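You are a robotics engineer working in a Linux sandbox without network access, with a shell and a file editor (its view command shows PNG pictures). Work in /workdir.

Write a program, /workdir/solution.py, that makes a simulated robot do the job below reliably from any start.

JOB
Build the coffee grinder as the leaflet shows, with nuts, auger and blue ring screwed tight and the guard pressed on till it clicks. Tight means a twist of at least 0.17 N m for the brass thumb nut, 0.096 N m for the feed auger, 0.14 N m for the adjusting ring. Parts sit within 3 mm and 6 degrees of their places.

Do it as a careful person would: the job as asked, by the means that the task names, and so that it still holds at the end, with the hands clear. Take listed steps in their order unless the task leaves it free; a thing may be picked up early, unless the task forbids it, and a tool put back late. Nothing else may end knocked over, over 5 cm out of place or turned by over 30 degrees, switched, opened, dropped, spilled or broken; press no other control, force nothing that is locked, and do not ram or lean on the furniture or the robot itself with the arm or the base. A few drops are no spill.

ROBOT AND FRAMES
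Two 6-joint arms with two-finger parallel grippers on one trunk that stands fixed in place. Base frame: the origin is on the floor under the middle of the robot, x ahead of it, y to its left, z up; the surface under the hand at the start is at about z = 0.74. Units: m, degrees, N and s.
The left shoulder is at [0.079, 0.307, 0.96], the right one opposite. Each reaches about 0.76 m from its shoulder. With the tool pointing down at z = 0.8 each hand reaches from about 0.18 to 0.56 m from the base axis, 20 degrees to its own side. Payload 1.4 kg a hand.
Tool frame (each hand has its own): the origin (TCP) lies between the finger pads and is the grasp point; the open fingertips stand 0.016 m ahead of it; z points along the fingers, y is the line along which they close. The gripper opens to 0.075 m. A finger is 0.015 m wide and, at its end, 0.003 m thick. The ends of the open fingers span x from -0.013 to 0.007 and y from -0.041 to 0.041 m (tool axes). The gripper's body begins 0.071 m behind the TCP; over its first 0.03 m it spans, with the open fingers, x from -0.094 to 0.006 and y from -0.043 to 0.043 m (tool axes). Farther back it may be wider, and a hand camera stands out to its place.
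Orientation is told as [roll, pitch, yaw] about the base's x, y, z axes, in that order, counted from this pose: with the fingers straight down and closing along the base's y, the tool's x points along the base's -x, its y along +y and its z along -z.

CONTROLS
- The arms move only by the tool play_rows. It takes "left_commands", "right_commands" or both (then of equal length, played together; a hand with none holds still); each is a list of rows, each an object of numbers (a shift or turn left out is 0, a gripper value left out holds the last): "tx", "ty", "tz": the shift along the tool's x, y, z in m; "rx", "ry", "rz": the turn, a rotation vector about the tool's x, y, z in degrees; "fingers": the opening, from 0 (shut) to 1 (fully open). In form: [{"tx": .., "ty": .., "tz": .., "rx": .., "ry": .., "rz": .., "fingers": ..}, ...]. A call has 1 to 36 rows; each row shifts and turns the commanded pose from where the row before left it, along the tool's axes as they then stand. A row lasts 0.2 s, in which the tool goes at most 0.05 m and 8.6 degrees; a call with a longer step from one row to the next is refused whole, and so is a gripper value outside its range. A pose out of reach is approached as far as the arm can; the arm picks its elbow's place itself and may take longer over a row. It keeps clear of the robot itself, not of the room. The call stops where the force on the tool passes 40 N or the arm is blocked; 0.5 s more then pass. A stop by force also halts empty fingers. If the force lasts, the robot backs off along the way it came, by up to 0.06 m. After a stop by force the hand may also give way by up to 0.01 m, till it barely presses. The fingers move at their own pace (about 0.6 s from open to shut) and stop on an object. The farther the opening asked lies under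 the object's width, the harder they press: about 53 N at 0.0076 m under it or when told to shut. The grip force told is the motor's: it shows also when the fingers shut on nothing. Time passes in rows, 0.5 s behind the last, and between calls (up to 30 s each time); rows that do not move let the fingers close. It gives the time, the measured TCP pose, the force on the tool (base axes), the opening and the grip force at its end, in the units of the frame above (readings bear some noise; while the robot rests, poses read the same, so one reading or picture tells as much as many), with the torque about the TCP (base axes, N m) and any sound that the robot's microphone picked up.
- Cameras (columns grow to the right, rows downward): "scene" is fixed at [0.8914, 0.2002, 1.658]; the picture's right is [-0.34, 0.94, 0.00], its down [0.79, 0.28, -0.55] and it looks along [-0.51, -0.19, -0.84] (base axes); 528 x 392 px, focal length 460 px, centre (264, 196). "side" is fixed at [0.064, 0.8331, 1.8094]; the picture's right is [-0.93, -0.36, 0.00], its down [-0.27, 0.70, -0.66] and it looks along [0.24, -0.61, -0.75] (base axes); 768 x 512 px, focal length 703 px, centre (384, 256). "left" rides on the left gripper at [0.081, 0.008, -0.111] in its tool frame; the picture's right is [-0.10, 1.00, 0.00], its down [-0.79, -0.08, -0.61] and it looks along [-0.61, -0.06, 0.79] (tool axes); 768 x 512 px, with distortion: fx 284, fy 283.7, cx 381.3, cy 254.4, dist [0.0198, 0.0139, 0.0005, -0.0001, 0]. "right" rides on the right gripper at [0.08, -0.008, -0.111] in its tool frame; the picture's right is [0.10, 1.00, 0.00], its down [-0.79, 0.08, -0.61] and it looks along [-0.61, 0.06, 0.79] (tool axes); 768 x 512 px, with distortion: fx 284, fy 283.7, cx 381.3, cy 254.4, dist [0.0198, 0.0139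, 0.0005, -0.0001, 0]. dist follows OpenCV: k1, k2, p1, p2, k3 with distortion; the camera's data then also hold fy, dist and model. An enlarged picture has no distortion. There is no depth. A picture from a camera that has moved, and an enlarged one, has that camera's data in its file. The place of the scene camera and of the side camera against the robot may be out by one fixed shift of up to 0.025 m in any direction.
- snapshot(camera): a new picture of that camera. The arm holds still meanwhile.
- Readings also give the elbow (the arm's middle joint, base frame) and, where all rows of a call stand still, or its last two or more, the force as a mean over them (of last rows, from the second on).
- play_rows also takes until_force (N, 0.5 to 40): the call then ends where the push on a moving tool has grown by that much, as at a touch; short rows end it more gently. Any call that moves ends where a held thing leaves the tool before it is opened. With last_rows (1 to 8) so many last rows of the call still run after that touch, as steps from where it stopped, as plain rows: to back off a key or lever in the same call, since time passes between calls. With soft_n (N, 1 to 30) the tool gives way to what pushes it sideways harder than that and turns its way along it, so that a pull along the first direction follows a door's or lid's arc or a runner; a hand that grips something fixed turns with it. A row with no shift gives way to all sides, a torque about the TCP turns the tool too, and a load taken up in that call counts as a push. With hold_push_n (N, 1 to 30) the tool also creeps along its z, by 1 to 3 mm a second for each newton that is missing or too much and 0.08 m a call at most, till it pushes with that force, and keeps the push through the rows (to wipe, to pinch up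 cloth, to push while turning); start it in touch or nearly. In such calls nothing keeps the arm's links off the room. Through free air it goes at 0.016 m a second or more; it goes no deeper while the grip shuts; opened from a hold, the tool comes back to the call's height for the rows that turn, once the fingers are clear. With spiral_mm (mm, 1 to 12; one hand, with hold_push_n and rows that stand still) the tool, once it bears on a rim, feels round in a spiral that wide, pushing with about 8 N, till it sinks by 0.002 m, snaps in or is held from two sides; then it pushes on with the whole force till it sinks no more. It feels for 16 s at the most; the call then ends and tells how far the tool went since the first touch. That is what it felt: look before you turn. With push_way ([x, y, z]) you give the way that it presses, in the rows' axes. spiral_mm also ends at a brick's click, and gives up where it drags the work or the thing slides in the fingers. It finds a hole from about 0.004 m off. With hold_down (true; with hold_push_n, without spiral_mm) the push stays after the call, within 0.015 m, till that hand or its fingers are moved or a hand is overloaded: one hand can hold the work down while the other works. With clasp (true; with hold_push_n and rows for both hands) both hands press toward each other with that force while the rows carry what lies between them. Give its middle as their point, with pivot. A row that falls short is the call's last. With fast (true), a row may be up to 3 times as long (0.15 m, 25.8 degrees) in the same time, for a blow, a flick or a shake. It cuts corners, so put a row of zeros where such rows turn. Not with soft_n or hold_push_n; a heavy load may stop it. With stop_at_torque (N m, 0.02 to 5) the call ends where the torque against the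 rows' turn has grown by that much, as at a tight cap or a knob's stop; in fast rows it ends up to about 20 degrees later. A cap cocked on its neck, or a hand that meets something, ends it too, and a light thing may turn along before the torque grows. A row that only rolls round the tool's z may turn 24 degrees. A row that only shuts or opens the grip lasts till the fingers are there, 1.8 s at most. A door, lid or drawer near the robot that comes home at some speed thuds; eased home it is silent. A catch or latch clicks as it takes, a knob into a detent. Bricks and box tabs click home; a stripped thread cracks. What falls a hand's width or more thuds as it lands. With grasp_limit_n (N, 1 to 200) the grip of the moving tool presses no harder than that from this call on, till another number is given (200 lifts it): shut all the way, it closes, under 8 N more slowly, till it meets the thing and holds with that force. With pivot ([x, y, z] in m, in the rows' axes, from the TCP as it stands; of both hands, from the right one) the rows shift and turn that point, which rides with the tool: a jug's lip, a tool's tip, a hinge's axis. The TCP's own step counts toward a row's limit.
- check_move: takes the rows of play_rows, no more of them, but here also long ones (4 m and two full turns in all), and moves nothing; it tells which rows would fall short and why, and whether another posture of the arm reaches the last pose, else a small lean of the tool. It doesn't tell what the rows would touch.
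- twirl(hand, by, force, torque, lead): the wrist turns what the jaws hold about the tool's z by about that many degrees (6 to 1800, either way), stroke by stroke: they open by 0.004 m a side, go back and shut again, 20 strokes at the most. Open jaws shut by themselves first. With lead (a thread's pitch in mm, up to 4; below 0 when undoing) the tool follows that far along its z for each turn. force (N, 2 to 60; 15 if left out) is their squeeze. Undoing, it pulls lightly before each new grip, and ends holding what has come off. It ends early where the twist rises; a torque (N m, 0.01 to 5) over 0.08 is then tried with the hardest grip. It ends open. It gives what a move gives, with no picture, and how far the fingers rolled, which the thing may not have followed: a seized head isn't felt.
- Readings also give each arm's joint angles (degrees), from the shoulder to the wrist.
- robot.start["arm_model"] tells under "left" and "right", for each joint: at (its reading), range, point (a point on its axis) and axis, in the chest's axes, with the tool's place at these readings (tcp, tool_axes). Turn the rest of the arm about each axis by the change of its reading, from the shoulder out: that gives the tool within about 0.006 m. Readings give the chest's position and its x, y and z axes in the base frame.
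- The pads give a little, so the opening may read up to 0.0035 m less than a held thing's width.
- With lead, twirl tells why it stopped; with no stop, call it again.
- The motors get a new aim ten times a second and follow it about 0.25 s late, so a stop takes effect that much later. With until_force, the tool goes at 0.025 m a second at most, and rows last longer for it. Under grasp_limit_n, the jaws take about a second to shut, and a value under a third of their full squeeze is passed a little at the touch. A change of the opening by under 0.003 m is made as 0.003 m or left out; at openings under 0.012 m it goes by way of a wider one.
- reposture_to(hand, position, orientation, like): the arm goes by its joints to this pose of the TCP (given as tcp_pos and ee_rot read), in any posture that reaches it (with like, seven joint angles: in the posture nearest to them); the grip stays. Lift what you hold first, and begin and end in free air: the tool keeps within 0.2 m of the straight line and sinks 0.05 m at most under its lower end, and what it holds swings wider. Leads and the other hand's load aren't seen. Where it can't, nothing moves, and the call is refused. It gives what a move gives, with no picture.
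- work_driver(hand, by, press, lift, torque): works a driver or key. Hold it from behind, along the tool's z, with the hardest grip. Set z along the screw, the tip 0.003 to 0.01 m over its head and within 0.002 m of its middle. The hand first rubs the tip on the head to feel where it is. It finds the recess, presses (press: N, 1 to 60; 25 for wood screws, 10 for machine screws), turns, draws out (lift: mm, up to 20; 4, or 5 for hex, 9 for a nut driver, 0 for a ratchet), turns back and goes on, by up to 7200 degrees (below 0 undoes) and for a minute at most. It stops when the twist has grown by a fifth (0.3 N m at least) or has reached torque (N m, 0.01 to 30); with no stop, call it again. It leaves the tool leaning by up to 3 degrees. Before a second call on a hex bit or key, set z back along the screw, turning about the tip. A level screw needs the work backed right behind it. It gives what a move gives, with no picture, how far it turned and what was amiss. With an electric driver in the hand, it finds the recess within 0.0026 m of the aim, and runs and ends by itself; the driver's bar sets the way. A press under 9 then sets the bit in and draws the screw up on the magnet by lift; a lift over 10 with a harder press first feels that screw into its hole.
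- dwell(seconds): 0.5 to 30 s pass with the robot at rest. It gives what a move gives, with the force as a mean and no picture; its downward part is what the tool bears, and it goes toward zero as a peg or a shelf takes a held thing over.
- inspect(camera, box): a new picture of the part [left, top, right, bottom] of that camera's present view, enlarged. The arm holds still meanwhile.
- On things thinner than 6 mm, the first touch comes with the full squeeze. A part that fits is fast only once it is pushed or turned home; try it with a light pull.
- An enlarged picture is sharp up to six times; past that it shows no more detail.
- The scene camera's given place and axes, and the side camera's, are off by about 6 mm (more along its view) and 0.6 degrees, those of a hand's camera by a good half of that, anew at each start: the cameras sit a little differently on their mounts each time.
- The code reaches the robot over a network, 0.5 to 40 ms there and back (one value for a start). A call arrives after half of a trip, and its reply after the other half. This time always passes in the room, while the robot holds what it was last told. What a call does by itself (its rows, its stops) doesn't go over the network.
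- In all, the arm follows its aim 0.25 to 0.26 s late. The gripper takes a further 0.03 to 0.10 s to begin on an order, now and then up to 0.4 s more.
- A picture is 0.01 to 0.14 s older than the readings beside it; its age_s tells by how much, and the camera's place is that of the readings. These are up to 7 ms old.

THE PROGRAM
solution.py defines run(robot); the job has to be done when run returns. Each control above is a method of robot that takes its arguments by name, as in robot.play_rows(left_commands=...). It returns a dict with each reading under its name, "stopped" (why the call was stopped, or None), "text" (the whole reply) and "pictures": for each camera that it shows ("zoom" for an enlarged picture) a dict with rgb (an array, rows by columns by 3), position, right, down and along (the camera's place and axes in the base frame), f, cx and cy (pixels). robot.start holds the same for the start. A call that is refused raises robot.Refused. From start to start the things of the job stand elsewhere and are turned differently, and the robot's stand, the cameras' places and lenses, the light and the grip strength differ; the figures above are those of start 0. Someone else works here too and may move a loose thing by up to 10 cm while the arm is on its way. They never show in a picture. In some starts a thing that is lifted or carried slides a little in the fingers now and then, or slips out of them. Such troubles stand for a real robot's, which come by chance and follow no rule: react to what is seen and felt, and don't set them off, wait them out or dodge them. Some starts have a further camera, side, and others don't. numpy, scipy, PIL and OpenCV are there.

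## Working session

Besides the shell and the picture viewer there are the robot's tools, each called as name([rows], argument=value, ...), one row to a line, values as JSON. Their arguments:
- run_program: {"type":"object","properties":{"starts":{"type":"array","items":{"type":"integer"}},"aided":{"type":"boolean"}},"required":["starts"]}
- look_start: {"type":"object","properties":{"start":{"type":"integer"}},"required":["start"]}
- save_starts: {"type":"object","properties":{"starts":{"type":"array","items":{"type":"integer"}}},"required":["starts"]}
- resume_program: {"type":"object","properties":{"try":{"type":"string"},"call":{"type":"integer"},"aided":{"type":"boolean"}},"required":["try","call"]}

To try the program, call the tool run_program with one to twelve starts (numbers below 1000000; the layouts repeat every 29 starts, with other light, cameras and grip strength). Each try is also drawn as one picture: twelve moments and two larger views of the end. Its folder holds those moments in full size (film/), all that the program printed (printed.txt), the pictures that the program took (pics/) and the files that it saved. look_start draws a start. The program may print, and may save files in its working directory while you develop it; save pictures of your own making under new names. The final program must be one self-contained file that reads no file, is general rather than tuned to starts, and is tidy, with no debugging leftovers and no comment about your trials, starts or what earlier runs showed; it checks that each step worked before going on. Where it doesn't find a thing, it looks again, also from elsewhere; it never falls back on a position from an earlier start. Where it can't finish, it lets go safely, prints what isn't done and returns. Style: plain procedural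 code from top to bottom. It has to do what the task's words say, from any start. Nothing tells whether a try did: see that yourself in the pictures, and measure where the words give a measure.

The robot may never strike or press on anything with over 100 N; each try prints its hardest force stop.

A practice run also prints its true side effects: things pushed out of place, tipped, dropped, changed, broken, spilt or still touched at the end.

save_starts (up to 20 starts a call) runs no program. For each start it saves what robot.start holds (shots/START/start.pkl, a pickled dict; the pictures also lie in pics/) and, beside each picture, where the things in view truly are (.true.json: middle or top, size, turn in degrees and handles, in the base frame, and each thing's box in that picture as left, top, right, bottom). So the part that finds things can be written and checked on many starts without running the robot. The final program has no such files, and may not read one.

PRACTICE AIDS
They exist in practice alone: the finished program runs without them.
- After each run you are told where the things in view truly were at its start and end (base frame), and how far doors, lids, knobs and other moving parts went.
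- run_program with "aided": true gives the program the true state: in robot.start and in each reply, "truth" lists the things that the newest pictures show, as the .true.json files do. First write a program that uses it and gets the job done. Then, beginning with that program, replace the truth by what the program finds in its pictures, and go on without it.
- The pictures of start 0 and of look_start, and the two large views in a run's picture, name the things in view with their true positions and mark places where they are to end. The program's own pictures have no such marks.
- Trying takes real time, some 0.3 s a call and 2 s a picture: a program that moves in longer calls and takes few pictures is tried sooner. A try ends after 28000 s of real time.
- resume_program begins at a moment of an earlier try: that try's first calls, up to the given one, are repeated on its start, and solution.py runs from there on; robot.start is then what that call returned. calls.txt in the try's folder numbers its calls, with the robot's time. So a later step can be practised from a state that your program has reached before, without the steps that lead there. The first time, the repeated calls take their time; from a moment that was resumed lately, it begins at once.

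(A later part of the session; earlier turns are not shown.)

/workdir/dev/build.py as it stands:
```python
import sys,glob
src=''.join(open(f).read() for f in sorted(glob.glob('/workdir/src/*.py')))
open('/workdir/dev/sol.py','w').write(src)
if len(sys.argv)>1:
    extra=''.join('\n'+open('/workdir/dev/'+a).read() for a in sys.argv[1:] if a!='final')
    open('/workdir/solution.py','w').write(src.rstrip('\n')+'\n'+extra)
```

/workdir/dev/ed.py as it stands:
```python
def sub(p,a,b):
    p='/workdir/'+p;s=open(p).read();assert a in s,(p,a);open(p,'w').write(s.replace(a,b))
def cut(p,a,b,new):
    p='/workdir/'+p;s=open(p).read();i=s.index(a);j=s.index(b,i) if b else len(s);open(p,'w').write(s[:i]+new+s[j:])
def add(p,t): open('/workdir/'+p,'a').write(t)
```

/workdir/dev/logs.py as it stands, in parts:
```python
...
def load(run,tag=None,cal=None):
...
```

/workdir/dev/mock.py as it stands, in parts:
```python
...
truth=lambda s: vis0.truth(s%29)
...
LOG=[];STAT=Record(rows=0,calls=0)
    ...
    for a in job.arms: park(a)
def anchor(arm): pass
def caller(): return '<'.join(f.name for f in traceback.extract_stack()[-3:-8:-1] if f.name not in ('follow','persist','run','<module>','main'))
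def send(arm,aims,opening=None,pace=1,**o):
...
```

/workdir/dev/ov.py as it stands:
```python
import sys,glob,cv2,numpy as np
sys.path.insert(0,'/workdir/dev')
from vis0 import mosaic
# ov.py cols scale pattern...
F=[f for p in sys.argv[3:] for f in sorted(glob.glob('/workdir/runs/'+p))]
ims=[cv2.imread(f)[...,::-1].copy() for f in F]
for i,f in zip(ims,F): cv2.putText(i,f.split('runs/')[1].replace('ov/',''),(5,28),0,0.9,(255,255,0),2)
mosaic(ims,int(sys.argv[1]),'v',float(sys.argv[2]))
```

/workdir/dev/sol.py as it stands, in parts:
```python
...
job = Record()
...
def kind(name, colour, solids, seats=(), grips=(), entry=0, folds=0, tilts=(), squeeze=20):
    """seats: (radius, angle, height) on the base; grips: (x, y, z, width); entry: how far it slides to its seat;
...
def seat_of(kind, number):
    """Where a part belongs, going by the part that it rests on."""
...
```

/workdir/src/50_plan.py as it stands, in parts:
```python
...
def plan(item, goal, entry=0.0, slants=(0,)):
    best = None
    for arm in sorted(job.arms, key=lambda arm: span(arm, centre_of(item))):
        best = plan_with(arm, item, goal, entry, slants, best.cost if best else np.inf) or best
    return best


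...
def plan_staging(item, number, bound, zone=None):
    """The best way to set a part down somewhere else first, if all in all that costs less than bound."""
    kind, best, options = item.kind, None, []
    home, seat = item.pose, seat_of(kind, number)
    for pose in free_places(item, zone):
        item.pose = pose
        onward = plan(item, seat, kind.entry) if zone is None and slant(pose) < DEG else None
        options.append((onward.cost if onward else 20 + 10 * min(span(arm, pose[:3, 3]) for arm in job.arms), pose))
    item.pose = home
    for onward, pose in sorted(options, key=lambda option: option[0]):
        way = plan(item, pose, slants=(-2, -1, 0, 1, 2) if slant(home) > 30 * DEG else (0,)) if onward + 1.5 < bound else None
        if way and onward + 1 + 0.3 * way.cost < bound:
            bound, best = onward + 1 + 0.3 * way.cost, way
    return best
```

```bash
cd /workdir; cat runs/024_start28/printed.txt | cut -c1-200 | head -130; cat /tmp/m1.txt /tmp/m2.txt
```

```text
695 t1140 r1101 screw adjusting ring l run 210 lean 5
700 t1150 r1122  seated adjusting ring h 5.4 sc 0.65 [0.43 0.53] [-1.   0.4  4.9] tilt 0.6 spin -120.4 | TRUE [-0.8 -1.1] z 78-94 tilt 0 yaw 148
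701 t1160 r1135   settle 0 moves from [-0.5  0.9 -1. ] to 0.8 [-0.5  0.9 -1. ] [0.15 0.21 0.02]
702 t1162 r1146   shut F [-2.   0.1  0.5] T [0.   0.   0.02] open 59.2 grip 7
703 t1168 r1199   stroke False F [ 1.7  0.5 -0.8] T [-0.03 -0.01  0.08] open 59.2 grip 7 -198
707 t1175 r1212   settle 2 moves from [-2.1  3.7 -6.3] to 0.6 [ 0.5 -0.3  0.7] [ 1.6  -0.12 -1.64]
708 t1176 r1222   shut F [-0.2 -0.1 -0.5] T [-0.02 -0.05 -0.02] open 58.9 grip 10
709 t1184 r1277   stroke False F [-0.4  2.  -2.4] T [-0.02 -0.02  0.03] open 59.2 grip 7 -200
713 t1191 r1288   settle 2 moves from [-2.8  4.1 -5.5] to 1.2 [ 0.  -0.1 -1.6] [-2.42  1.14  0.74]
714 t1192 r1297   shut F [0.6 0.6 0.3] T [-0.02  0.   -0.01] open 59.0 grip 8
715 t1198 r1344   stroke False F [ 2.7 -0.7  2.6] T [0.01 0.08 0.04] open 59.0 grip 9 -199
719 t1206 r1357   settle 2 moves from [ 1.1  2.4 -3. ] to 1.4 [-0.4 -0.7 -1.8] [-3.25  1.71  1.07]
720 t1208 r1369   shut F [-0.1 -0.4 -0.2] T [-0.06  0.02  0.01] open 59.2 grip 8
721 t1208 r1419   !! stopped in row 17 (left hand): the torque grew by the amount asked; the commanded pose is now the measured one left joints allow a turn about the tool's z of: [70.0, -160.0] stopp
722 t1213 r1425   stroke True F [ 0.4  0.4 -0.3] T [-0.02  0.02 -0.01] open 58.6 grip 5 -156
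726 t1218 r1443  seated adjusting ring h 1.3 sc 0.41 [0.31 0.48] [-0.5  0.6  0.9] tilt 0.7 spin -120.4 | TRUE [-1.  -0.2] z 74-90 tilt 0 yaw 154
728 t1229 r1461   settle 2 moves from [ 0.   1.2 -4.2] to 0.5 [ 0.2 -0.3 -0.6] [ 0.83 -0.65 -1.63]
729 t1230 r1467   shut F [-2.2  1.4  0.6] T [ 0.01 -0.02 -0.03] open 58.0 grip 37
733 t1234 r1492   tighten True steps [(np.float64(-1.1), 0.12), (np.float64(-2.8), 0.49)]
737 t1236 r1502  seated adjusting ring h 1.7 sc 0.61 [0.39 0.49] [-0.6  0.9  1.2] tilt 0.7 spin -120.4 | TRUE [-1.  -0.2] z 74-90 tilt 0 yaw 151
737 t1236 r1505 CHECKPOINT adjusting ring cpu 34
742 t1253 r1530 study hopper gasket 0.61 moved [ 2.7  0.9 -0.6] at [ 416.  -184.9  752.1] tilt 0
742 t1253 r1532 take hopper gasket r c1.8 [l4 r0 y-1]->[l5 r0 y-1] stop 0 w49 g[ 1.  0. 19.] to [307  67 758]
748 t1263 r1546   settle 3 moves from [-0.9  2.1 -2.3] to 5.5 [7.8 2.  5.7] [-0.01 -0.09 -0.06]
752 t1267 r1555   settle 3 moves from [5.8 2.  1.3] to 2.3 [4.1 1.5 1.1] [ 0.07 -0.35  0.04]
753 t1270 r1560   shut F [0.9 0.2 0.1] T [ 0.03 -0.01  0.01] open 32.8 grip 6
757 t1276 r1574   settle 0 moves from [1.6 1.1 0.4] to 0.3 [1.6 1.1 0.4] [ 0.22 -0.34  0.25]
759 t1278 r1578   let go at z -1.3 F [-1.9 -1.5  1.2] T [-0.01  0.01 -0.03] open 32.8 grip 6
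766 t1289 r1592 study hopper gasket 0.62 moved [ 1.7 -3.6 -0.1] at [308.1  63.4 744.9] tilt 1
766 t1289 r1593 take hopper gasket l c2.6 [l10 r0 y-1]->[l10 r0 y0] stop 2 w49 g[ 1. -0. 21.] to [488 114 844]
772 t1297 r1602   settle 3 moves from [ 1.9 -1.  -0.1] to 0.4 [ 0.3  0.1 -0.9] [ 0.02 -0.06  0.66]
773 t1298 r1603   settle 0 moves from [-0.4  1.  -0.5] to 0.7 [-0.4  1.  -0.5] [ 0.1  -0.03  0.07]
774 t1300 r1607   shut F [0.9 0.1 0.2] T [-0.01 -0.03  0.05] open 32.2 grip 6
779 t1306 r1626  held 0.25 views [0.56 0.61] grasp change [-1.7 -0.4  2.1] [-0.88 -6.38  0.17] base [ 0.1  0.3 -1.1] tilt 0.1 spin 0.1
784 t1322 r1660   settle 4 moves from [-1.8 -0.2 -2. ] to 0.9 [ 0.5 -0.3  2.6] [ 0.13 -0.22 -1.78]
786 t1324 r1666   sink 8.4 went [-1.   0.3 -6.5] F [-1.2  0.9 -1.2] T [-0.02  0.03 -0.01] open 32.2 grip 6
786 t1324 r1666   entered True [-0.1  0.   0.9] entry 5.0
789 t1327 r1686   let go at z 85.8 F [ 3.4 -2.1  0.4] T [-0.01  0.03  0.02] open 32.2 grip 7
793 t1330 r1705  seated hopper gasket h -0.8 sc 0.59 [0.51 0.56] [-0.6  1.   0.4] tilt 0.8 spin -120.5 | TRUE [-1.  -0.2] z 85-95 tilt 0 yaw 71
793 t1330 r1707 press hopper gasket l lean 15
796 t1337 r1717  seated hopper gasket h -0.9 sc 0.57 [0.49 0.57] [-0.6  1.   0.3] tilt 0.9 spin -120.5 | TRUE [-1.  -0.2] z 85-95 tilt 0 yaw 71
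799 t1345 r1730   settle 1 moves from [-3.4  0.6 -6.4] to 0.4 [-0.  -0.1 -1. ] [ 0.17 -0.09 -0.67]
801 t1348 r1748   push [-0.   -0.   -5.33] F [0.  0.1 3.7] T [0.03 0.04 0.05] open 40.0 grip 0 off [1.2 0.  1. ] [-0.16 -0.2   0.19] z 111.2
802 t1349 r1759   push [ -0.    -0.   -10.67] F [ 1.2 -1.   7.7] T [ 0.02  0.03 -0.02] open 40.0 grip 0 off [ 0.5  0.3 -0.1] [-0.11 -0.1   0.19] z 110.1
803 t1350 r1771   push [ -0.  -0. -16.] F [ 0.2 -0.7 11. ] T [ 0.04 -0.02  0.01] open 40.0 grip 0 off [0.2 0.5 0.5] [-0.08 -0.02  0.19] z 109.6
808 t1353 r1795  seated hopper gasket h -0.9 sc 0.55 [0.5  0.58] [-0.6  1.   0.3] tilt 0.9 spin -120.4 | TRUE [-1.  -0.2] z 85-95 tilt 0 yaw 71
808 t1353 r1798 CHECKPOINT hopper gasket cpu 68
812 t1366 r1816 study finger guard 0.66 moved [ 0.9 -0.5  0.8] at [ 514.  -215.8  761.1] tilt 0
812 t1366 r1818 take finger guard r c1.1 [l14 r0 y0]->[l14 r0 y0] stop 0 w16 g[ 4. -0. 24.] to [314  74 764]
818 t1375 r1830   settle 3 moves from [1.2 1.8 0.2] to 4.9 [6.7 2.4 5.8] [-0.53  0.72 -0.18]
822 t1380 r1839   settle 3 moves from [5.8 2.6 0.9] to 3.3 [5.8 2.4 1.3] [-0.15  0.7   0.36]
823 t1382 r1842   shut F [2.1 1.2 2. ] T [-0.09  0.04  0.02] open 14.9 grip 17
830 t1393 r1868   settle 2 moves from [ 1.9  1.7 -2.5] to 1.2 [ 2.2  1.6 -2.4] [-0.4   0.06  0.46]
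832 t1396 r1872   let go at z 1.5 F [0.8 1.  3.1] T [-0.05  0.03  0.  ] open 14.9 grip 16
839 t1406 r1891 study finger guard 0.64 moved [ 3.4 -0.6  4. ] at [317.2  73.7 755.8] tilt 0
839 t1406 r1892 take finger guard l c1.2 [l14 r0 y0]->[l14 r0 y0] stop 0 w16 g[ 4. -0. 24.] to [489 114 853]
843 t1412 r1901   settle 1 moves from [1.2 0.8 1.4] to 0.6 [ 0.3 -0.5  1.4] [-0.17 -0.42 -0.04]
845 t1415 r1904   settle 1 moves from [-1.8  0.9 -0.6] to 0.4 [-0.2 -0.1 -0.5] [-0.35 -0.21 -0.31]
846 t1416 r1905   shut F [ 0.7 -0.5  0.5] T [ 0.01  0.   -0.02] open 14.9 grip 17
851 t1422 r1927  held 0.51 views [0.52 0.59] grasp change [-3.3 -0.5  2.6] [-0.49  0.15  0.31] base [-0.2 -0.2 -1. ] tilt 0.2 spin 0.1
852 t1433 r1951   settle 1 moves from [-1.9  0.2 -5.9] to 1.0 [-0.5 -0.1  0.2] [-1.09 -0.79 -0.61]
855 t1437 r1981   sink 10.8 went [-1.3  0.6 -7.9] F [-0.7  0.7  1.8] T [ 0.   -0.05  0.03] open 14.8 grip 17
858 t1438 r2003  held 0.42 views [0.52 0.54] grasp change [ 0.2 -0.1 -0.2] [-0.77 -0.85  0.42] base [ 0.1  0.2 -0.1] tilt 0.0 spin -0.1
858 t1438 r2006   entered False [0.3 0.1 4.3] entry 5.0
861 t1448 r2101  held 0.46 views [0.54 0.56] grasp change [-0.3  0.2  0.2] [ 0.73  0.41 -0.41] base [-0.1  0.5  1. ] tilt 0.1 spin -0.0
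867 t1462 r2128   settle 6 moves from [ 2.1 -1.5  0.6] to 0.8 [-0.4  0.1 -0.6] [-1.14 -1.39 -0.56]
870 t1465 r2153   sink 11.6 went [-1.8  0.8 -8.8] F [ 0.2 -0.1  1.5] T [ 0.01 -0.04 -0.01] open 14.8 grip 16
873 t1466 r2165  held 0.47 views [0.55 0.54] grasp change [ 0.2 -0.1 -0.3] [-0.11 -0.53  0.07] base [ 0.1 -0.5 -0.8] tilt 0.1 spin 0.1
873 t1466 r2167   entered False [-0.3  0.4  3.2] entry 5.0
876 t1471 r2200  held 0.45 views [0.55 0.56] grasp change [0.1 0.1 0.1] [-0.05 -0.49  0.03] base [0.1 0.3 0.6] tilt 0.1 spin 0.1
883 t1482 r2217   settle 7 moves from [ 5.7 -2.4  0.2] to 0.8 [ 0.1 -0.2  0.5] [-1.27 -1.42  0.13]
886 t1486 r2238   sink 10.5 went [-1.9  0.6 -7.2] F [-0.1  0.3  2. ] T [ 0.03 -0.02  0.01] open 14.8 grip 17
889 t1487 r2250  held 0.49 views [0.52 0.51] grasp change [-0.4  0.1  0. ] [ 0.03  0.79 -0.01] base [-0.3 -0.2 -0.6] tilt 0.3 spin -0.4
889 t1487 r2251   entered False [0.4 0.2 3.5] entry 5.0
892 t1491 r2285  held 0.47 views [0.52 0.53] grasp change [ 0.1 -0.   0.1] [-0.06  0.01  0.04] base [0.3 0.3 1. ] tilt 0.2 spin 0.0
900 t1504 r2308   settle 8 moves from [ 2.9 -0.3 -1.1] to 1.5 [-0.5  0.4 -1.7] [-2.02 -2.68  0.89]
903 t1508 r2331   sink 12.7 went [ -1.8   0.5 -10.2] F [-0.5 -0.2  2.1] T [-0.03 -0.04 -0.02] open 14.9 grip 17
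906 t1509 r2346  held 0.47 views [0.52 0.53] grasp change [-0.3 -0.2 -0.2] [ 0.19 -1.89 -0.1 ] base [-0.4 -0.3 -0.9] tilt 0.1 spin 0.1
906 t1509 r2347   entered False [0.3 0.1 3.3] entry 5.0
909 t1514 r2397  held 0.47 views [0.51 0.54] grasp change [-0.3  0.4  0.1] [ 0.54  0.35 -0.31] base [0.3 0.7 1.4] tilt 0.1 spin 0.0
917 t1527 r2421   settle 8 moves from [ 1.2 -1.8 -2.5] to 1.5 [-0.4  0.4  0.3] [-0.75 -2.89 -1.4 ]
919 t1529 r2442   sink 10.7 went [-0.9  0.5 -8.8] F [-2.8  0.6  2.4] T [-0.05 -0.09  0.02] open 14.9 grip 18
919 t1529 r2442   entered True [-0.3 -0.6  0.9] entry 5.0
922 t1532 r2468   let go at z 91.5 F [ 1.2 -0.7  0.8] T [ 0.03  0.04 -0.03] open 14.9 grip 17
926 t1534 r2474  seated finger guard h 1.8 sc 0.40 [0.45 0.5 ] [-0.7  1.2  3. ] tilt 1.1 spin -120.5 | TRUE [0. 0.] z 91-115 tilt 0 yaw 67
926 t1534 r2475 press finger guard l lean 15
929 t1538 r2482  seated finger guard h 1.7 sc 0.43 [0.45 0.48] [-0.8  1.   3. ] tilt 1.4 spin -120.4 | TRUE [0. 0.] z 91-115 tilt 0 yaw 67
931 t1543 r2490   settle 0 moves from [-0.5  0.3  0.6] to 0.5 [-0.5  0.3  0.6] [ 0.04 -0.36 -0.43]
933 t1546 r2507   push [-0.  -0.  -5.5] F [0.6 0.5 3.6] T [0.01 0.01 0.02] open 46.0 grip 0 off [-1.6  0.7 -0.1] [ 0.04  0.33 -0.08] z 116.5
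934 t1547 r2515   push [ -0.  -0. -11.] F [ 0.7 -0.3  8.8] T [0.01 0.04 0.02] open 46.0 grip 0 off [-1.8  0.8  0. ] [ 0.06  0.35 -0.1 ] z 115.5
935 t1548 r2523   push [ -0.   -0.  -16.5] F [-0.2  0.3 12. ] T [ 0.01 -0.01 -0.02] open 46.0 grip 0 off [-2.3  1.  -0.2] [ 0.    0.23 -0.1 ] z 114.3
936 t1549 r2532   push [ -0.  -0. -22.] F [-0.7  0.7 16.2] T [ 0.01  0.01 -0.01] open 46.0 grip 0 off [-2.7  1.2 -0.1] [ 0.2   0.69 -0.1 ] z 113.2
937 t1550 r2540   push [ -0.   -0.  -27.5] F [ 0.5 -1.  18.5] T [0.03 0.01 0.03] open 46.0 grip 0 off [-3.   1.3  0.2] [ 0.09  0.43 -0.1 ] z 112.3
938 t1552 r2547   push [ -0.  -0. -33.] F [-0.4  1.3 23.1] T [ 0.    0.03 -0.03] open 46.0 grip 0 off [-4.   1.8 -1.5] [ 0.26  0.8  -0.11] z 109.9
943 t1555 r2567  seated finger guard h 0.7 sc 0.41 [0.46 0.51] [-0.6  1.   2. ] tilt 1.1 spin -120.4 | TRUE [0. 0.] z 90-114 tilt 0 yaw 68
943 t1555 r2568 FAILED the finger guard isn't home @ fit_part
Traceback (most recent call last):
  File "solution.py", line 2301, in run
    try: fit_part(kind,n)
         ~~~~~~~~^^^^^^^^
  File "solution.py", line 2287, in g
    try: return f(*a)
                ~^^^^
  File "solution.py", line 2211, in g
    out=f(*a,**k);after(out,b,*a,**k);return out
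  File "solution.py", line 2113, in fit_part
    raise Failed("the %s isn't home" % kind.name)
<run_path>.Failed: the finger guard isn't home

During handling of the above exception, another exception occurred:

Traceback (most recent call last):
  File "solution.py", line 2303, in run
    recover();checkpoint('failed')
    ~~~~~~~^^
  File "solution.py", line 2286, in g
    if time.time()-T0>LIMIT: raise Timeout()
                             ^^^^^^^^^^^^^^^
<run_path>.Timeout
0 base [524.   5.] goal (array([364.,   4.]), np.float64(135.6)) stagings 2 rows 1939 cpu 49 The grinder is built.
   NEAR -0.6 ground settle<take<g<stage
1 base [568.  41.] goal (array([436.,  52.]), np.float64(136.4)) stagings 2 rows 570 cpu 50 The hands could not be parked.
Trying again: a move is out of the left arm's reach
Trying again: a move is out of the left arm's reach
Trying again: a move is out of the left arm's reach
Trying again: a move is out of the left arm's reach
Trying again: a move is out of the left arm's reach
Trying again: a move is out of the left arm's reach
Trying again: a move is out of the left arm's reach
Not done: brass thumb nut, felt washer, paddle wheel, cone burr, feed auger, short spring, short spring, short spring, burr carrier, ring burr, adjusting ring, hopper gasket, finger guard
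Trying again: a move is out of the left arm's reach
Trying again: a move is out of the left arm's reach
Trying again: a move is out of the left arm's reach
Trying again: a move is out of the left arm's reach
Trying again: a move is out of the left arm's reach
Trying again: a move is out of the left arm's reach
Trying again: a move is out of the left arm's reach
3 base [510.  -4.] goal (array([392.,  12.]), np.float64(137.3)) stagings 0 rows 1214 cpu 46 Not done: short spring, short spring, burr carrier, ring burr, adjusting ring, hopper gasket, finger guard
   NEAR 2.4 grinder base travel<put_on<fit_part
Trying again: no hand can bring the short spring to its place
Trying again: no hand can bring the short spring to its place
Trying again: no hand can bring the short spring to its place
Trying again: no hand can bring the short spring to its place
Trying again: no hand can bring the short spring to its place
Trying again: no hand can bring the short spring to its place
Trying again: no hand can bring the short spring to its place
4 base [500.  62.] goal (array([396.,  48.]), np.float64(137.0)) stagings 1 rows 2017 cpu 53 The grinder is built.
   NEAR 0.4 grinder base travel<put_on<fit_part
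   NEAR -0.3 ground glide<take<g<fetch
   NEAR -2.1 ground glide<take<g<fetch
     take  t spring t90 r c13.6 [l-24 r0 y112]->[l64 r0 y0] stop 0 w10 g[11.  0. 19.]
5 base [483.   6.] goal (array([376.,  16.]), np.float64(132.3)) stagings 0 rows 1837 cpu 49 The grinder is built.
   NEAR 2.5 grinder base travel<put_on<fit_part
6 base [637.  57.] goal (array([436.,  56.]), np.float64(133.7)) stagings 4 rows 2130 cpu 89 The grinder is built.
     take  der base t0 l c8.8 [l39 r0 y-2]->[l39 r0 y8] stop 0 w8 g[35.  0. 51.]
7 base [510.   4.] goal (array([388.,   8.]), np.float64(132.2)) stagings 3 rows 1990 cpu 94 The grinder is built.
   NEAR -1.8 ground glide<take<g<fetch
8 base [452.  56.] goal None stagings 4 rows 2035 cpu 98 The grinder is built.
   NEAR -0.1 ground glide<take<g<fetch
   NEAR -1.7 ground glide<take<g<stage
9 base [511.  36.] goal None stagings 6 rows 1954 cpu 76 The grinder is built.
10 base [619. -20.] goal (array([440.,   4.]), np.float64(124.6)) stagings 4 rows 2020 cpu 72 The grinder is built.
     take  der base t0 r c8.8 [l39 r0 y6]->[l39 r0 y-5] stop 0 w8 g[35.  0. 51.]
Traceback (most recent call last):
  File "/workdir/dev/mock.py", line 89, in <module>
    for s in map(int,sys.argv[1:]): main(s)
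                                    ~~~~^^^
  File "/workdir/dev/mock.py", line 78, in main
    run(R)
    ~~~^^^
  File "<string>", line 2135, in run
  File "<string>", line 2035, in persist
  File "<string>", line 2088, in bring_base
  File "<string>", line 1471, in plan_staging
  File "<string>", line 1683, in seat_of
TypeError: 'NoneType' object is not subscriptable
15 base [556.  96.] goal (array([436., 100.]), np.float64(137.9)) stagings 5 rows 2188 cpu 138 The grinder is built.
   NEAR -0.9 grinder base travel<put_on<fit_part
16 base [528. 102.] goal (array([380., 112.]), np.float64(135.6)) stagings 2 rows 1943 cpu 52 The grinder is built.
   NEAR -1.6 grinder base travel<put_on<fit_part
   NEAR -2.7 ground glide<take<g<stage
     take  one burr t26 l c10.7 [l18 r-7 y48]->[l44 r0 y2] stop 8 w34 g[ 4. -0. 18.]
17 base [545. -48.] goal (array([432., -52.]), np.float64(126.2)) stagings 3 rows 1874 cpu 102 The grinder is built.
   NEAR -0.1 ground glide<take<g<fetch
   NEAR -0.1 ground set_fingers<take<g<fetch<fit_part
18 base [603. -30.] goal (array([436., -36.]), np.float64(123.6)) stagings 2 rows 1813 cpu 88 The grinder is built.
   NEAR 2.5 grinder base travel<put_on<fit_part
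Traceback (most recent call last):
  File "/workdir/dev/mock.py", line 89, in <module>
    for s in map(int,sys.argv[1:]): main(s)
                                    ~~~~^^^
  File "/workdir/dev/mock.py", line 78, in main
    run(R)
    ~~~^^^
  File "<string>", line 2135, in run
  File "<string>", line 2035, in persist
  File "<string>", line 2088, in bring_base
  File "<string>", line 1471, in plan_staging
  File "<string>", line 1683, in seat_of
TypeError: 'NoneType' object is not subscriptable
```

```bash
cd /workdir; cat dev/mv.py; python3 dev/mv.py 024_start28 738 760; sed -n '693,697p;935,940p' runs/024_start28/calls.txt | cut -c1-400; grep -c . runs/024_start28/calls.txt; grep -il "click\|thud" runs/*/printed.txt runs/*/calls.txt
```

```text
import pickle,sys,numpy as np
np.set_printoptions(precision=2,suppress=True,linewidth=190,formatter={'float':'{:5.2f}'.format})
M=pickle.load(open(f'/workdir/runs/{sys.argv[1]}/moves.pkl','rb'));a,b=map(int,sys.argv[2:4])
for c,n,(aim0,j0),aim,j,F,T,o,h in M:
    if a<=c<=b: print(c,n[0],'lead',np.degrees(aim-j0),'went',np.degrees(j-j0),'lag',np.degrees(aim-j),np.round(F,1))
738 l lead [-47.17 -48.68 50.11 -2.92 -3.81 -135.60] went [-46.71 -48.12 49.61 -2.68 -3.52 -134.88] lag [-0.45 -0.56  0.50 -0.24 -0.29 -0.72] [ 0.90  0.50 -0.10]
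739 r lead [ 2.59 14.60 26.90 -21.89 46.80 81.01] went [ 2.30 13.37 27.26 -21.07 46.69 81.04] lag [ 0.29  1.23 -0.36 -0.81  0.11 -0.02] [ 0.30  0.40  0.00]
741 r lead [-9.67  1.82 -2.03  0.78 -28.94 -86.47] went [-9.52  0.64 -0.56  0.54 -27.99 -85.84] lag [-0.14  1.18 -1.47  0.24 -0.95 -0.64] [ 0.10  0.10  0.10]
743 r lead [ 5.02 18.97 -20.35 10.71 14.35 45.21] went [ 4.65 17.91 -18.91 10.23 14.15 45.29] lag [ 0.37  1.06 -1.44  0.49  0.19 -0.08] [-2.20 -0.40  0.70]
745 r lead [ 0.60  2.72 -0.22 -2.88  0.60 -0.11] went [ 0.02  1.36  0.51 -2.63  0.15  0.01] lag [ 0.59  1.37 -0.73 -0.25  0.45 -0.12] [-0.40  0.20  1.00]
746 r lead [ 0.67  0.13 -0.22  0.05 -0.11 -0.11] went [ 0.20 -0.09  0.35  0.14 -0.10 -0.00] lag [ 0.48  0.21 -0.57 -0.09 -0.01 -0.11] [ 1.90  0.10 -0.50]
747 r lead [ 0.55  0.13 -0.22 -0.93 -0.11 -0.11] went [ 0.24 -0.04  0.96 -1.00  0.05  0.16] lag [ 0.31  0.16 -1.17  0.07 -0.16 -0.27] [ 2.60  0.70  0.10]
748 r lead [ 0.06  0.13 -0.22 -1.17 -0.11 -1.13] went [-0.20 -0.04  1.13 -1.02 -0.04 -0.40] lag [ 0.26  0.17 -1.34 -0.15 -0.07 -0.73] [ 0.50 -0.20  0.00]
749 r lead [ 0.06  3.31 -2.99  0.15 -0.11 -0.19] went [-0.17  1.89 -1.15 -0.09 -0.01  0.02] lag [ 0.23  1.42 -1.84  0.24 -0.11 -0.21] [-1.90  0.30  1.10]
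750 r lead [ 0.06  0.12 -1.27 -0.68 -0.11 -0.19] went [ 0.03 -0.05 -0.03 -0.16  0.09  0.02] lag [ 0.03  0.17 -1.24 -0.52 -0.21 -0.21] [-0.30  0.00  0.10]
751 r lead [ 0.06  0.12 -1.62  0.04 -0.11 -0.19] went [-0.03 -0.01 -0.01  0.01 -0.05 -0.02] lag [ 0.09  0.13 -1.61  0.03 -0.06 -0.17] [-1.10  0.00 -0.70]
752 r lead [ 0.06  0.12 -1.61  0.04 -0.11 -0.19] went [-0.00  0.02 -0.07 -0.07  0.00 -0.00] lag [ 0.06  0.11 -1.54  0.11 -0.12 -0.19] [-0.70 -0.30 -0.40]
753 r lead [ 0.06  0.11 -1.54  0.11 -0.12 -0.19] went [-0.01 -0.06  0.00 -0.03 -0.04 -0.01] lag [ 0.08  0.17 -1.54  0.14 -0.08 -0.18] [ 0.90  0.20  0.10]
754 r lead [ 0.06 -4.22 -2.58  5.44 -0.11 -0.19] went [ 0.04 -3.94 -0.61  4.76 -0.01 -0.07] lag [ 0.02 -0.28 -1.96  0.68 -0.10 -0.12] [ 0.80  0.10 -1.20]
755 r lead [38.62 16.51 -26.84 10.08 -1.29 -0.19] went [38.77 15.16 -25.54  9.83 -1.08  0.18] lag [-0.15  1.35 -1.30  0.25 -0.21 -0.37] [-1.10 -0.80  0.60]
756 r lead [-1.00  3.08  1.03 -3.19  1.02 -0.19] went [-0.64  2.24  1.33 -2.63  0.44  0.27] lag [-0.36  0.84 -0.30 -0.57  0.57 -0.47] [-0.30 -0.70  0.30]
757 r lead [-0.41  1.44 -1.34 -1.74 -0.05 -1.13] went [-0.11  0.38 -0.31 -0.88  0.00 -0.31] lag [-0.30  1.06 -1.03 -0.86 -0.05 -0.82] [-1.90 -1.50  1.20]
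758 r lead [ 0.01  0.08 -0.44 -0.01 -0.05 -0.19] went [ 0.11 -0.08  0.03  0.03 -0.06  0.07] lag [-0.10  0.16 -0.47 -0.05  0.01 -0.27] [ 0.10  0.40  0.40]
759 r lead [-0.10  0.16 -0.47 -0.05  0.01 -0.27] went [ 0.03 -0.05  0.04 -0.02 -0.03  0.26] lag [-0.13  0.20 -0.52 -0.03  0.04 -0.52] [ 0.70  0.50 -0.30]
760 r lead [ 0.01 -3.60 -2.64  4.81 -0.05 -0.19] went [ 0.02 -2.76 -1.37  3.97  0.01  0.21] lag [-0.01 -0.84 -1.27  0.84 -0.05 -0.40] [ 0.50  0.20 -0.60]
693 1138.5 s inspect
694 1139.4 s reposture_to
695 1140.2 s reposture_to
696 1144.4 s play_rows
697 1147.7 s play_rows
935 1548.0 s play_rows
936 1549.4 s play_rows
937 1550.5 s play_rows
938 1551.7 s play_rows
939 1552.9 s play_rows
940 1554.0 s play_rows
943
```

```bash
cd /workdir; python3 dev/ov.py 2 0.6 '024_start28/ov/779*.jpg' '024_start28/ov/793*.jpg' '024_start28/ov/858*.jpg' '024_start28/ov/926*.jpg' '024_start28/ov/943*.jpg' '024_start28/ov/737*.jpg'
```

```text
(no output)
```

View /workdir/pics/v.png

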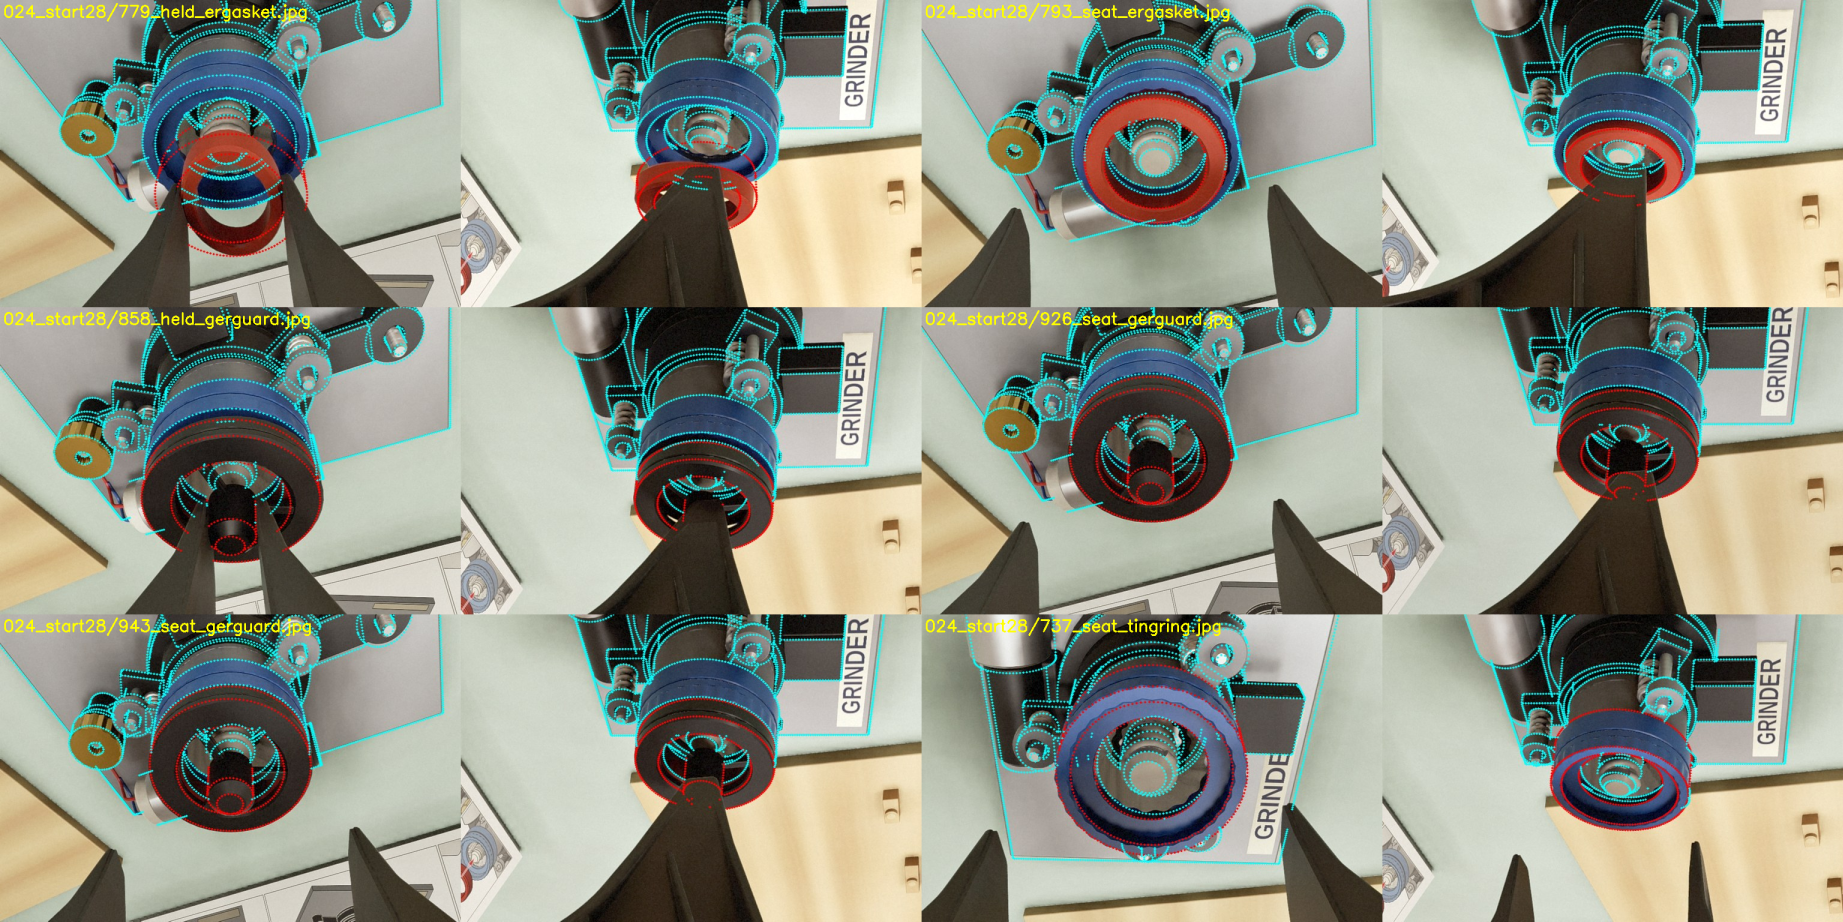

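```bash
cd /workdir; python3 - <<'EOF'
import pickle,numpy as np
np.set_printoptions(precision=2,suppress=True,linewidth=190,formatter={'float':'{:5.2f}'.format})
for run,a,b in (('023_start28',555,700),('024_start28',690,745),('024_start28',760,950)):
    print(run)
    for c,n,(aim0,j0),aim,j,F,T,o,h in pickle.load(open(f'/workdir/runs/{run}/moves.pkl','rb')):
        if a<=c<=b and n=='right': print(c,'j',np.degrees(j).round(),'went',np.degrees(j-j0).round(1),'lag',np.degrees(aim-j),'lag before',np.degrees(aim0-j0) if c in (696,697,698,739) else '')
EOF
```

```text
023_start28
556 j [28.00 56.00 64.00 40.00 86.00 -14.00] went [-4.50  7.10  0.70 -13.20 -19.50 -60.00] lag [-0.34  0.59  0.24 -0.13 -0.60 -0.19] lag before 
558 j [28.00 57.00 65.00 38.00 86.00 -14.00] went [ 0.10  1.10  0.80 -2.10  0.00  0.50] lag [-0.11  0.65  0.75 -0.36 -0.03  0.36] lag before 
559 j [28.00 57.00 65.00 39.00 86.00 -14.00] went [ 0.10 -0.10  0.00  0.70  0.00 -0.30] lag [-0.12 -0.12 -0.01  0.42 -0.04 -0.41] lag before 
560 j [28.00 58.00 67.00 36.00 86.00 -14.00] went [-0.00  0.80  1.70 -2.90 -0.00  0.40] lag [-0.03  1.08 -0.08  0.07  0.02  0.29] lag before 
561 j [28.00 58.00 67.00 36.00 86.00 -14.00] went [ 0.00  0.00 -0.00 -0.10  0.00 -0.50] lag [-0.04 -0.25  0.06  0.11 -0.04 -0.27] lag before 
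562 j [28.00 58.00 67.00 36.00 86.00 -14.00] went [ 0.00  0.00 -0.00 -0.00  0.10  0.60] lag [-0.07 -0.28  0.07 -0.01 -0.08  0.25] lag before 
563 j [28.00 58.00 67.00 36.00 86.00 -13.00] went [-0.00 -0.00 -0.00  0.00 -0.10  0.10] lag [-0.03 -0.26  0.07 -0.03  0.00  0.11] lag before 
564 j [28.00 56.00 64.00 41.00 86.00 -14.00] went [ 0.00 -2.00 -2.50  4.90  0.00 -0.10] lag [-0.04 -1.47 -0.11  0.05 -0.04  0.11] lag before 
565 j [37.00 18.00 129.00 13.00 86.00 -14.00] went [ 8.20 -37.50 65.50 -28.30  0.10 -0.00] lag [-0.05  0.75  0.17 -0.52 -0.07  0.00] lag before 
566 j [36.00 21.00 130.00  8.00 86.00 -13.00] went [-0.60  3.40  0.90 -4.20 -0.00  0.10] lag [-0.23  0.28  0.36 -0.34  0.03 -0.10] lag before 
567 j [36.00 23.00 130.00  7.00 86.00 -13.00] went [ 0.10  1.10  0.00 -1.40 -0.00 -0.00] lag [-0.11  0.40 -0.01 -0.53  0.00  0.01] lag before 
568 j [36.00 23.00 130.00  7.00 86.00 -13.00] went [ 0.10 -0.00 -0.00  0.10  0.00  0.00] lag [-0.12 -0.23  0.04 -0.10 -0.03 -0.03] lag before 
569 j [36.00 23.00 130.00  7.00 86.00 -13.00] went [ 0.10  0.00  0.00 -0.10  0.10 -0.00] lag [-0.18 -0.23 -0.01  0.00 -0.11 -0.02] lag before 
570 j [36.00 18.00 128.00 13.00 86.00 -13.00] went [-0.10 -4.80 -1.90  6.40 -0.10 -0.00] lag [ 0.02 -1.04 -0.53  0.69  0.10  0.03] lag before 
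571 j [36.00 18.00 128.00 13.00 86.00 -13.00] went [ 0.20 -0.20 -0.10  0.10  0.20 -0.00] lag [-0.14 -0.89 -0.39  0.58 -0.09  0.04] lag before 
572 j [43.00  9.00 125.00 32.00 105.00 45.00] went [ 6.90 -8.40 -3.60 18.70 19.40 58.60] lag [ 0.17 -1.32 -0.16  0.23  0.43  0.44] lag before 
574 j [31.00  8.00 126.00 31.00 77.00 -43.00] went [-12.30 -1.10  1.30 -1.60 -28.60 -88.20] lag [-0.19 -0.67  0.39 -0.31 -0.61 -0.57] lag before 
576 j [-27.00 -2.00 113.00 69.00 91.00 -27.00] went [-58.00 -10.10 -13.10 38.20 14.70 15.50] lag [-0.41 -0.40 -0.28  0.10  0.47  0.03] lag before 
584 j [25.00 11.00 93.00 41.00 61.00 -35.00] went [52.40 12.70 -20.00 -28.30 -30.20 -7.60] lag [ 0.14  0.73 -0.81 -0.53 -0.80 -0.40] lag before 
631 j [45.00 26.00 110.00 24.00 114.00 46.00] went [19.30 14.70 18.20 -16.80 52.50 81.50] lag [ 0.01  0.51  0.13  0.10  0.38  0.21] lag before 
633 j [32.00 31.00 99.00 35.00 77.00 -41.00] went [-13.20  5.00 -11.20 11.10 -36.20 -87.10] lag [-0.28  0.39 -0.52  0.54 -0.70 -0.49] lag before 
635 j [-27.00 -1.00 113.00 68.00 91.00 -28.00] went [-59.10 -32.10 13.90 33.60 13.90 12.70] lag [-0.06 -0.80  0.60  0.54  0.58  0.45] lag before 
644 j [25.00 11.00 90.00 43.00 61.00 -35.00] went [52.30 12.20 -22.60 -25.50 -30.30 -7.50] lag [ 0.21  0.49 -0.90 -0.21 -0.66 -0.16] lag before 
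024_start28
696 j [-27.00 -2.00 113.00 68.00 91.00 -28.00] went [-52.30 -13.00 23.80 25.60 30.30  7.90] lag [-0.26 -0.29  0.03  0.60  0.67  0.12] lag before [ 0.06  0.17 -0.22 -0.04 -0.00  0.08]
698 j [20.00  5.00 92.00 50.00 58.00 -40.00] went [47.00  7.30 -21.90 -18.80 -33.00 -12.30] lag [ 0.14  0.79 -1.13 -0.30 -0.64 -0.45] lag before [-0.21 -0.25  0.01  0.61  0.69  0.09]
739 j [22.00 19.00 118.00 28.00 105.00 41.00] went [ 2.30 13.40 27.30 -21.10 46.70 81.00] lag [ 0.29  1.23 -0.36 -0.81  0.11 -0.02] lag before [-0.01  0.63 -0.64 -0.17 -0.47 -0.33]
741 j [13.00 19.00 118.00 29.00 77.00 -45.00] went [-9.50  0.60 -0.60  0.50 -28.00 -85.80] lag [-0.14  1.18 -1.47  0.24 -0.95 -0.64] lag before 
743 j [17.00 37.00 99.00 39.00 91.00  0.00] went [ 4.70 17.90 -18.90 10.20 14.20 45.30] lag [ 0.37  1.06 -1.44  0.49  0.19 -0.08] lag before 
745 j [18.00 39.00 99.00 37.00 91.00  0.00] went [ 0.00  1.40  0.50 -2.60  0.20  0.00] lag [ 0.59  1.37 -0.73 -0.25  0.45 -0.12] lag before 
024_start28
760 j [56.00 51.00 74.00 49.00 90.00  1.00] went [ 0.00 -2.80 -1.40  4.00  0.00  0.20] lag [-0.01 -0.84 -1.27  0.84 -0.05 -0.40] lag before 
761 j [56.00 51.00 73.00 50.00 90.00  1.00] went [ 0.00 -0.00 -0.50  0.60 -0.00  0.00] lag [-0.03 -0.83 -0.76  0.23 -0.05 -0.42] lag before 
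762 j [-28.00 -2.00 113.00 69.00 92.00 -28.00] went [-83.80 -53.80 39.90 18.70  2.10 -29.20] lag [ 0.45  0.25 -0.28  0.17 -0.40 -0.13] lag before 
777 j [25.00 11.00 87.00 46.00 61.00 -35.00] went [53.00 13.40 -26.60 -22.80 -31.20 -6.90] lag [ 0.32  1.34 -1.62 -0.40 -0.78 -0.37] lag before 
809 j [13.00 34.00 93.00 37.00 103.00 35.00] went [-11.90 22.90  6.50 -9.20 42.00 69.90] lag [ 0.02  1.66 -1.30  0.24  0.22  0.25] lag before 
811 j [ 6.00 36.00 89.00 42.00 76.00 -50.00] went [-7.40  2.40 -4.00  4.80 -27.20 -84.20] lag [-0.01  1.51 -2.19  0.99 -0.99 -0.48] lag before 
813 j [10.00 45.00 83.00 37.00 91.00 -1.00] went [ 4.30  8.80 -5.80 -4.50 15.20 48.20] lag [ 0.49  1.76 -2.49  0.25  0.02  0.20] lag before 
815 j [10.00 47.00 83.00 35.00 91.00 -1.00] went [ 0.20  1.60  0.10 -2.10 -0.30  0.30] lag [ 0.53  1.85 -2.18  0.55 -0.72  0.08] lag before 
816 j [10.00 47.00 84.00 35.00 90.00 -1.00] went [-0.20 -0.10  1.20 -0.30 -0.60 -0.10] lag [ 0.31  0.50 -1.67  0.49 -0.55 -0.12] lag before 
817 j [10.00 46.00 85.00 33.00 90.00 -2.00] went [-0.10 -1.00  1.00 -1.30  0.20 -0.70] lag [ 0.23 -0.29 -1.48 -0.09 -0.33 -0.28] lag before 
818 j [10.00 46.00 86.00 32.00 90.00 -1.00] went [-0.10  0.10  1.10 -1.20 -0.10  0.30] lag [ 0.23  0.43 -1.53 -0.03 -0.02  0.38] lag before 
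819 j [11.00 48.00 84.00 34.00 91.00 -1.00] went [ 0.50  2.20 -2.50  1.80  1.00  0.50] lag [ 0.51  2.17 -2.31  0.47 -0.00  0.13] lag before 
820 j [10.00 48.00 85.00 33.00 91.00 -1.00] went [-0.10 -0.50  1.00 -1.10 -0.10  0.00] lag [ 0.23  1.08 -1.44 -0.36 -1.09 -0.10] lag before 
821 j [10.00 47.00 86.00 32.00 91.00 -1.00] went [-0.20 -0.40  0.80 -0.80 -0.20  0.00] lag [ 0.28  0.90 -1.20 -0.74 -1.14 -0.09] lag before 
822 j [10.00 47.00 86.00 31.00 91.00 -1.00] went [-0.10 -0.30  0.70 -0.80 -0.20 -0.00] lag [ 0.25  0.86 -1.15 -0.97 -1.06 -0.01] lag before 
823 j [10.00 47.00 87.00 30.00 91.00 -1.00] went [ 0.10 -0.30  0.40 -1.40 -0.00 -0.00] lag [ 0.20  1.15 -1.60  0.43 -1.06  0.02] lag before 
824 j [10.00 43.00 86.00 34.00 91.00 -1.00] went [-0.10 -3.10 -0.40  4.00 -0.00 -0.10] lag [ 0.21 -0.22 -2.50  1.19 -0.28 -0.01] lag before 
826 j [56.00 43.00 91.00 29.00 90.00  1.00] went [46.20 -0.10  4.30 -4.70 -0.40  2.00] lag [-0.17  1.16 -0.78 -0.17  0.12 -0.43] lag before 
827 j [55.00 45.00 91.00 27.00 91.00  1.00] went [-0.90  1.90  0.10 -2.20  0.50 -0.20] lag [-0.20  1.13 -0.54 -0.77  0.37 -0.98] lag before 
828 j [56.00 45.00 91.00 27.00 91.00  1.00] went [ 0.10  0.00  0.10 -0.10 -0.10 -0.00] lag [ 0.02  1.76  0.30 -1.87 -0.19 -1.17] lag before 
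829 j [56.00 45.00 92.00 26.00 91.00  1.00] went [ 0.10 -0.50  0.90 -1.00  0.10 -0.00] lag [-0.03  0.91 -0.13 -0.48 -0.35 -0.85] lag before 
830 j [56.00 44.00 92.00 25.00 91.00  1.00] went [ 0.10 -0.30  0.70 -0.80 -0.00  0.10] lag [ 0.00  0.78 -0.02 -0.34 -0.28 -1.16] lag before 
831 j [56.00 44.00 92.00 25.00 91.00  1.00] went [ 0.00 -0.00  0.00  0.00 -0.00  0.00] lag [ 0.10  0.46 -0.46 -0.00 -0.28 -0.37] lag before 
832 j [56.00 44.00 92.00 25.00 90.00  1.00] went [ 0.00  0.00 -0.00 -0.00 -0.20  0.10] lag [ 0.08  0.46 -0.43  0.05 -0.06 -0.47] lag before 
833 j [56.00 41.00 91.00 29.00 90.00  1.00] went [ 0.10 -3.00 -0.90  4.30  0.10  0.00] lag [-0.01 -0.59 -1.71  0.92 -0.34 -0.37] lag before 
834 j [56.00 41.00 91.00 30.00 90.00  1.00] went [ 0.00  0.00 -0.70  0.80 -0.10  0.00] lag [-0.03 -0.59 -0.97  0.08 -0.28 -0.39] lag before 
835 j [-28.00 -2.00 113.00 69.00 92.00 -29.00] went [-83.80 -42.90 22.40 38.70  1.90 -29.70] lag [ 0.51 -0.14  0.00  0.02 -0.55 -0.16] lag before 
849 j [25.00 11.00 85.00 48.00 61.00 -36.00] went [52.90 13.00 -28.50 -20.70 -31.60 -6.80] lag [ 0.38  1.54 -1.79 -0.48 -0.63 -0.48] lag before 
```

```bash
cd /workdir
python3 - <<'EOF'
import sys; sys.path.insert(0,'/workdir/dev')
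from ed import *
sub('src/25_move.py','''            anchor(arm)
            if "stop_at''','''            for each in job.arms:
                anchor(each)
            if "stop_at''')
sub('src/50_plan.py','''    home, seat = item.pose, seat_of(kind, number)
''','''    home = item.pose
''')
sub('src/50_plan.py','onward = plan(item, seat, kind.entry)','onward = plan(item, seat_of(kind, number), kind.entry)')
sub('dev/mock.py',"    run(R)\n","""    f=fit_part
    def g(*a):
        try: return f(*a)
        except Failed as e: LOG.append('   @'+'<'.join(x.name for x in traceback.extract_tb(e.__traceback__)[::-1] if x.name!='g'));raise
    globals()['fit_part']=g
    run(R)
    globals()['fit_part']=f
""")
EOF
python3 dev/build.py; cd dev; export OMP_NUM_THREADS=1; (NOCHECK=1 python3 mock.py 1 > /tmp/m1.txt &) ; NOCHECK=1 python3 mock.py 3 >/tmp/m2.txt; sleep 8; head -12 /tmp/mock1.txt; head -16 /tmp/mock3.txt; python3 -c "
import vis0
for t in vis0.truth(3):
    if 'spring' in t['name']: print(t)
import pickle;print(pickle.load(open('cache/boards.pkl','rb'))[3][0])"
```

```text
base [568.  41.] goal (array([436.,  52.]), np.float64(136.4))
take  ive gear t0 l c6.7 [l29 r0 y-2]->[l29 r0 y0] stop 0 w20 g[ 8.  0. 24.]
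stage  chamber t0 l c9.8 [l-10 r0 y117]->[l-10 r0 y-73] stop 0 w5 g[31.  0. 52.]
take   chamber t0 l c5.4 [l30 r0 y-18]->[l29 r0 y19] stop 0 w60 g[11. -0. 28.]
stage humb nut t0 r c1.4 [l10 r0 y-2]->[l10 r0 y-1] stop 0 w24 g[ 2. -0. 20.]
take  humb nut t0 l c2.8 [l25 r0 y2]->[l24 r0 y2] stop 0 w24 g[ 4.  0. 20.]
screw humb nut l run 115 lean 25
Trying again: a move is out of the left arm's reach
Trying again: a move is out of the left arm's reach
Trying again: a move is out of the left arm's reach
Trying again: a move is out of the left arm's reach
Trying again: a move is out of the left arm's reach
base [510.  -4.] goal (array([392.,  12.]), np.float64(137.3))
take  der base t0 r c1.9 [l19 r0 y2]->[l19 r0 y-7] stop 0 w8 g[19. -0. 60.]
take  ive gear t0 l c2.7 [l10 r0 y1]->[l10 r0 y-1] stop 0 w20 g[ 3. -0. 28.]
take   chamber t0 l c3.5 [l19 r0 y3]->[l20 r0 y-2] stop 0 w22 g[-36.   0.  40.]
take  humb nut t0 r c2.0 [l4 r0 y2]->[l4 r0 y0] stop 8 w24 g[ 1.  0. 20.]
screw humb nut l run 190 lean 0
take  humb nut t0 r c2.7 [l25 r0 y3]->[l24 r0 y-1] stop 0 w24 g[ 4. -0. 18.]
screw humb nut l run 195 lean 0
take  t washer t0 l c2.6 [l9 r0 y0]->[l10 r0 y-1] stop 7 w30 g[ 1. -0. 13.]
take  le wheel t0 l c2.5 [l9 r0 y0]->[l10 r0 y-1] stop 18 w50 g[ 0.  0. 12.]
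take  one burr t0 l c2.3 [l10 r0 y0]->[l10 r0 y-1] stop 0 w34 g[ 1. -0. 17.]
take  ed auger t0 l c2.1 [l20 r0 y-2]->[l20 r0 y-1] stop 0 w18 g[ 4.  0. 21.]
screw ed auger l run 210 lean 0
take  t spring t0 r c1.2 [l14 r0 y4]->[l14 r0 y-1] stop 0 w10 g[ 3.  0. 20.]
   @fetch<fit_part
Trying again: no hand can bring the short spring to its place
{'name': 'short spring', 'centre': [0.335, -0.414, 0.745], 'size': [0.01, 0.01, 0.014], 'yaw': -64.0, 'tilt': 90, 'foot_top_z': [0.738, 0.751]}
{'name': 'short spring', 'centre': [0.516, -0.393, 0.755], 'size': [0.01, 0.01, 0.014], 'yaw': 143.0, 'tilt': 0, 'foot_top_z': [0.748, 0.762]}
{'name': 'short spring', 'centre': [0.337, -0.172, 0.745], 'size': [0.01, 0.01, 0.014], 'yaw': -90.0, 'tilt': 90, 'foot_top_z': [0.738, 0.751]}
[[ 0.9999  0.0161  0.      0.4834]
 [-0.0161  0.9999  0.     -0.2618]
 [ 0.      0.      1.      0.74  ]
 [ 0.      0.      0.      1.    ]]
```

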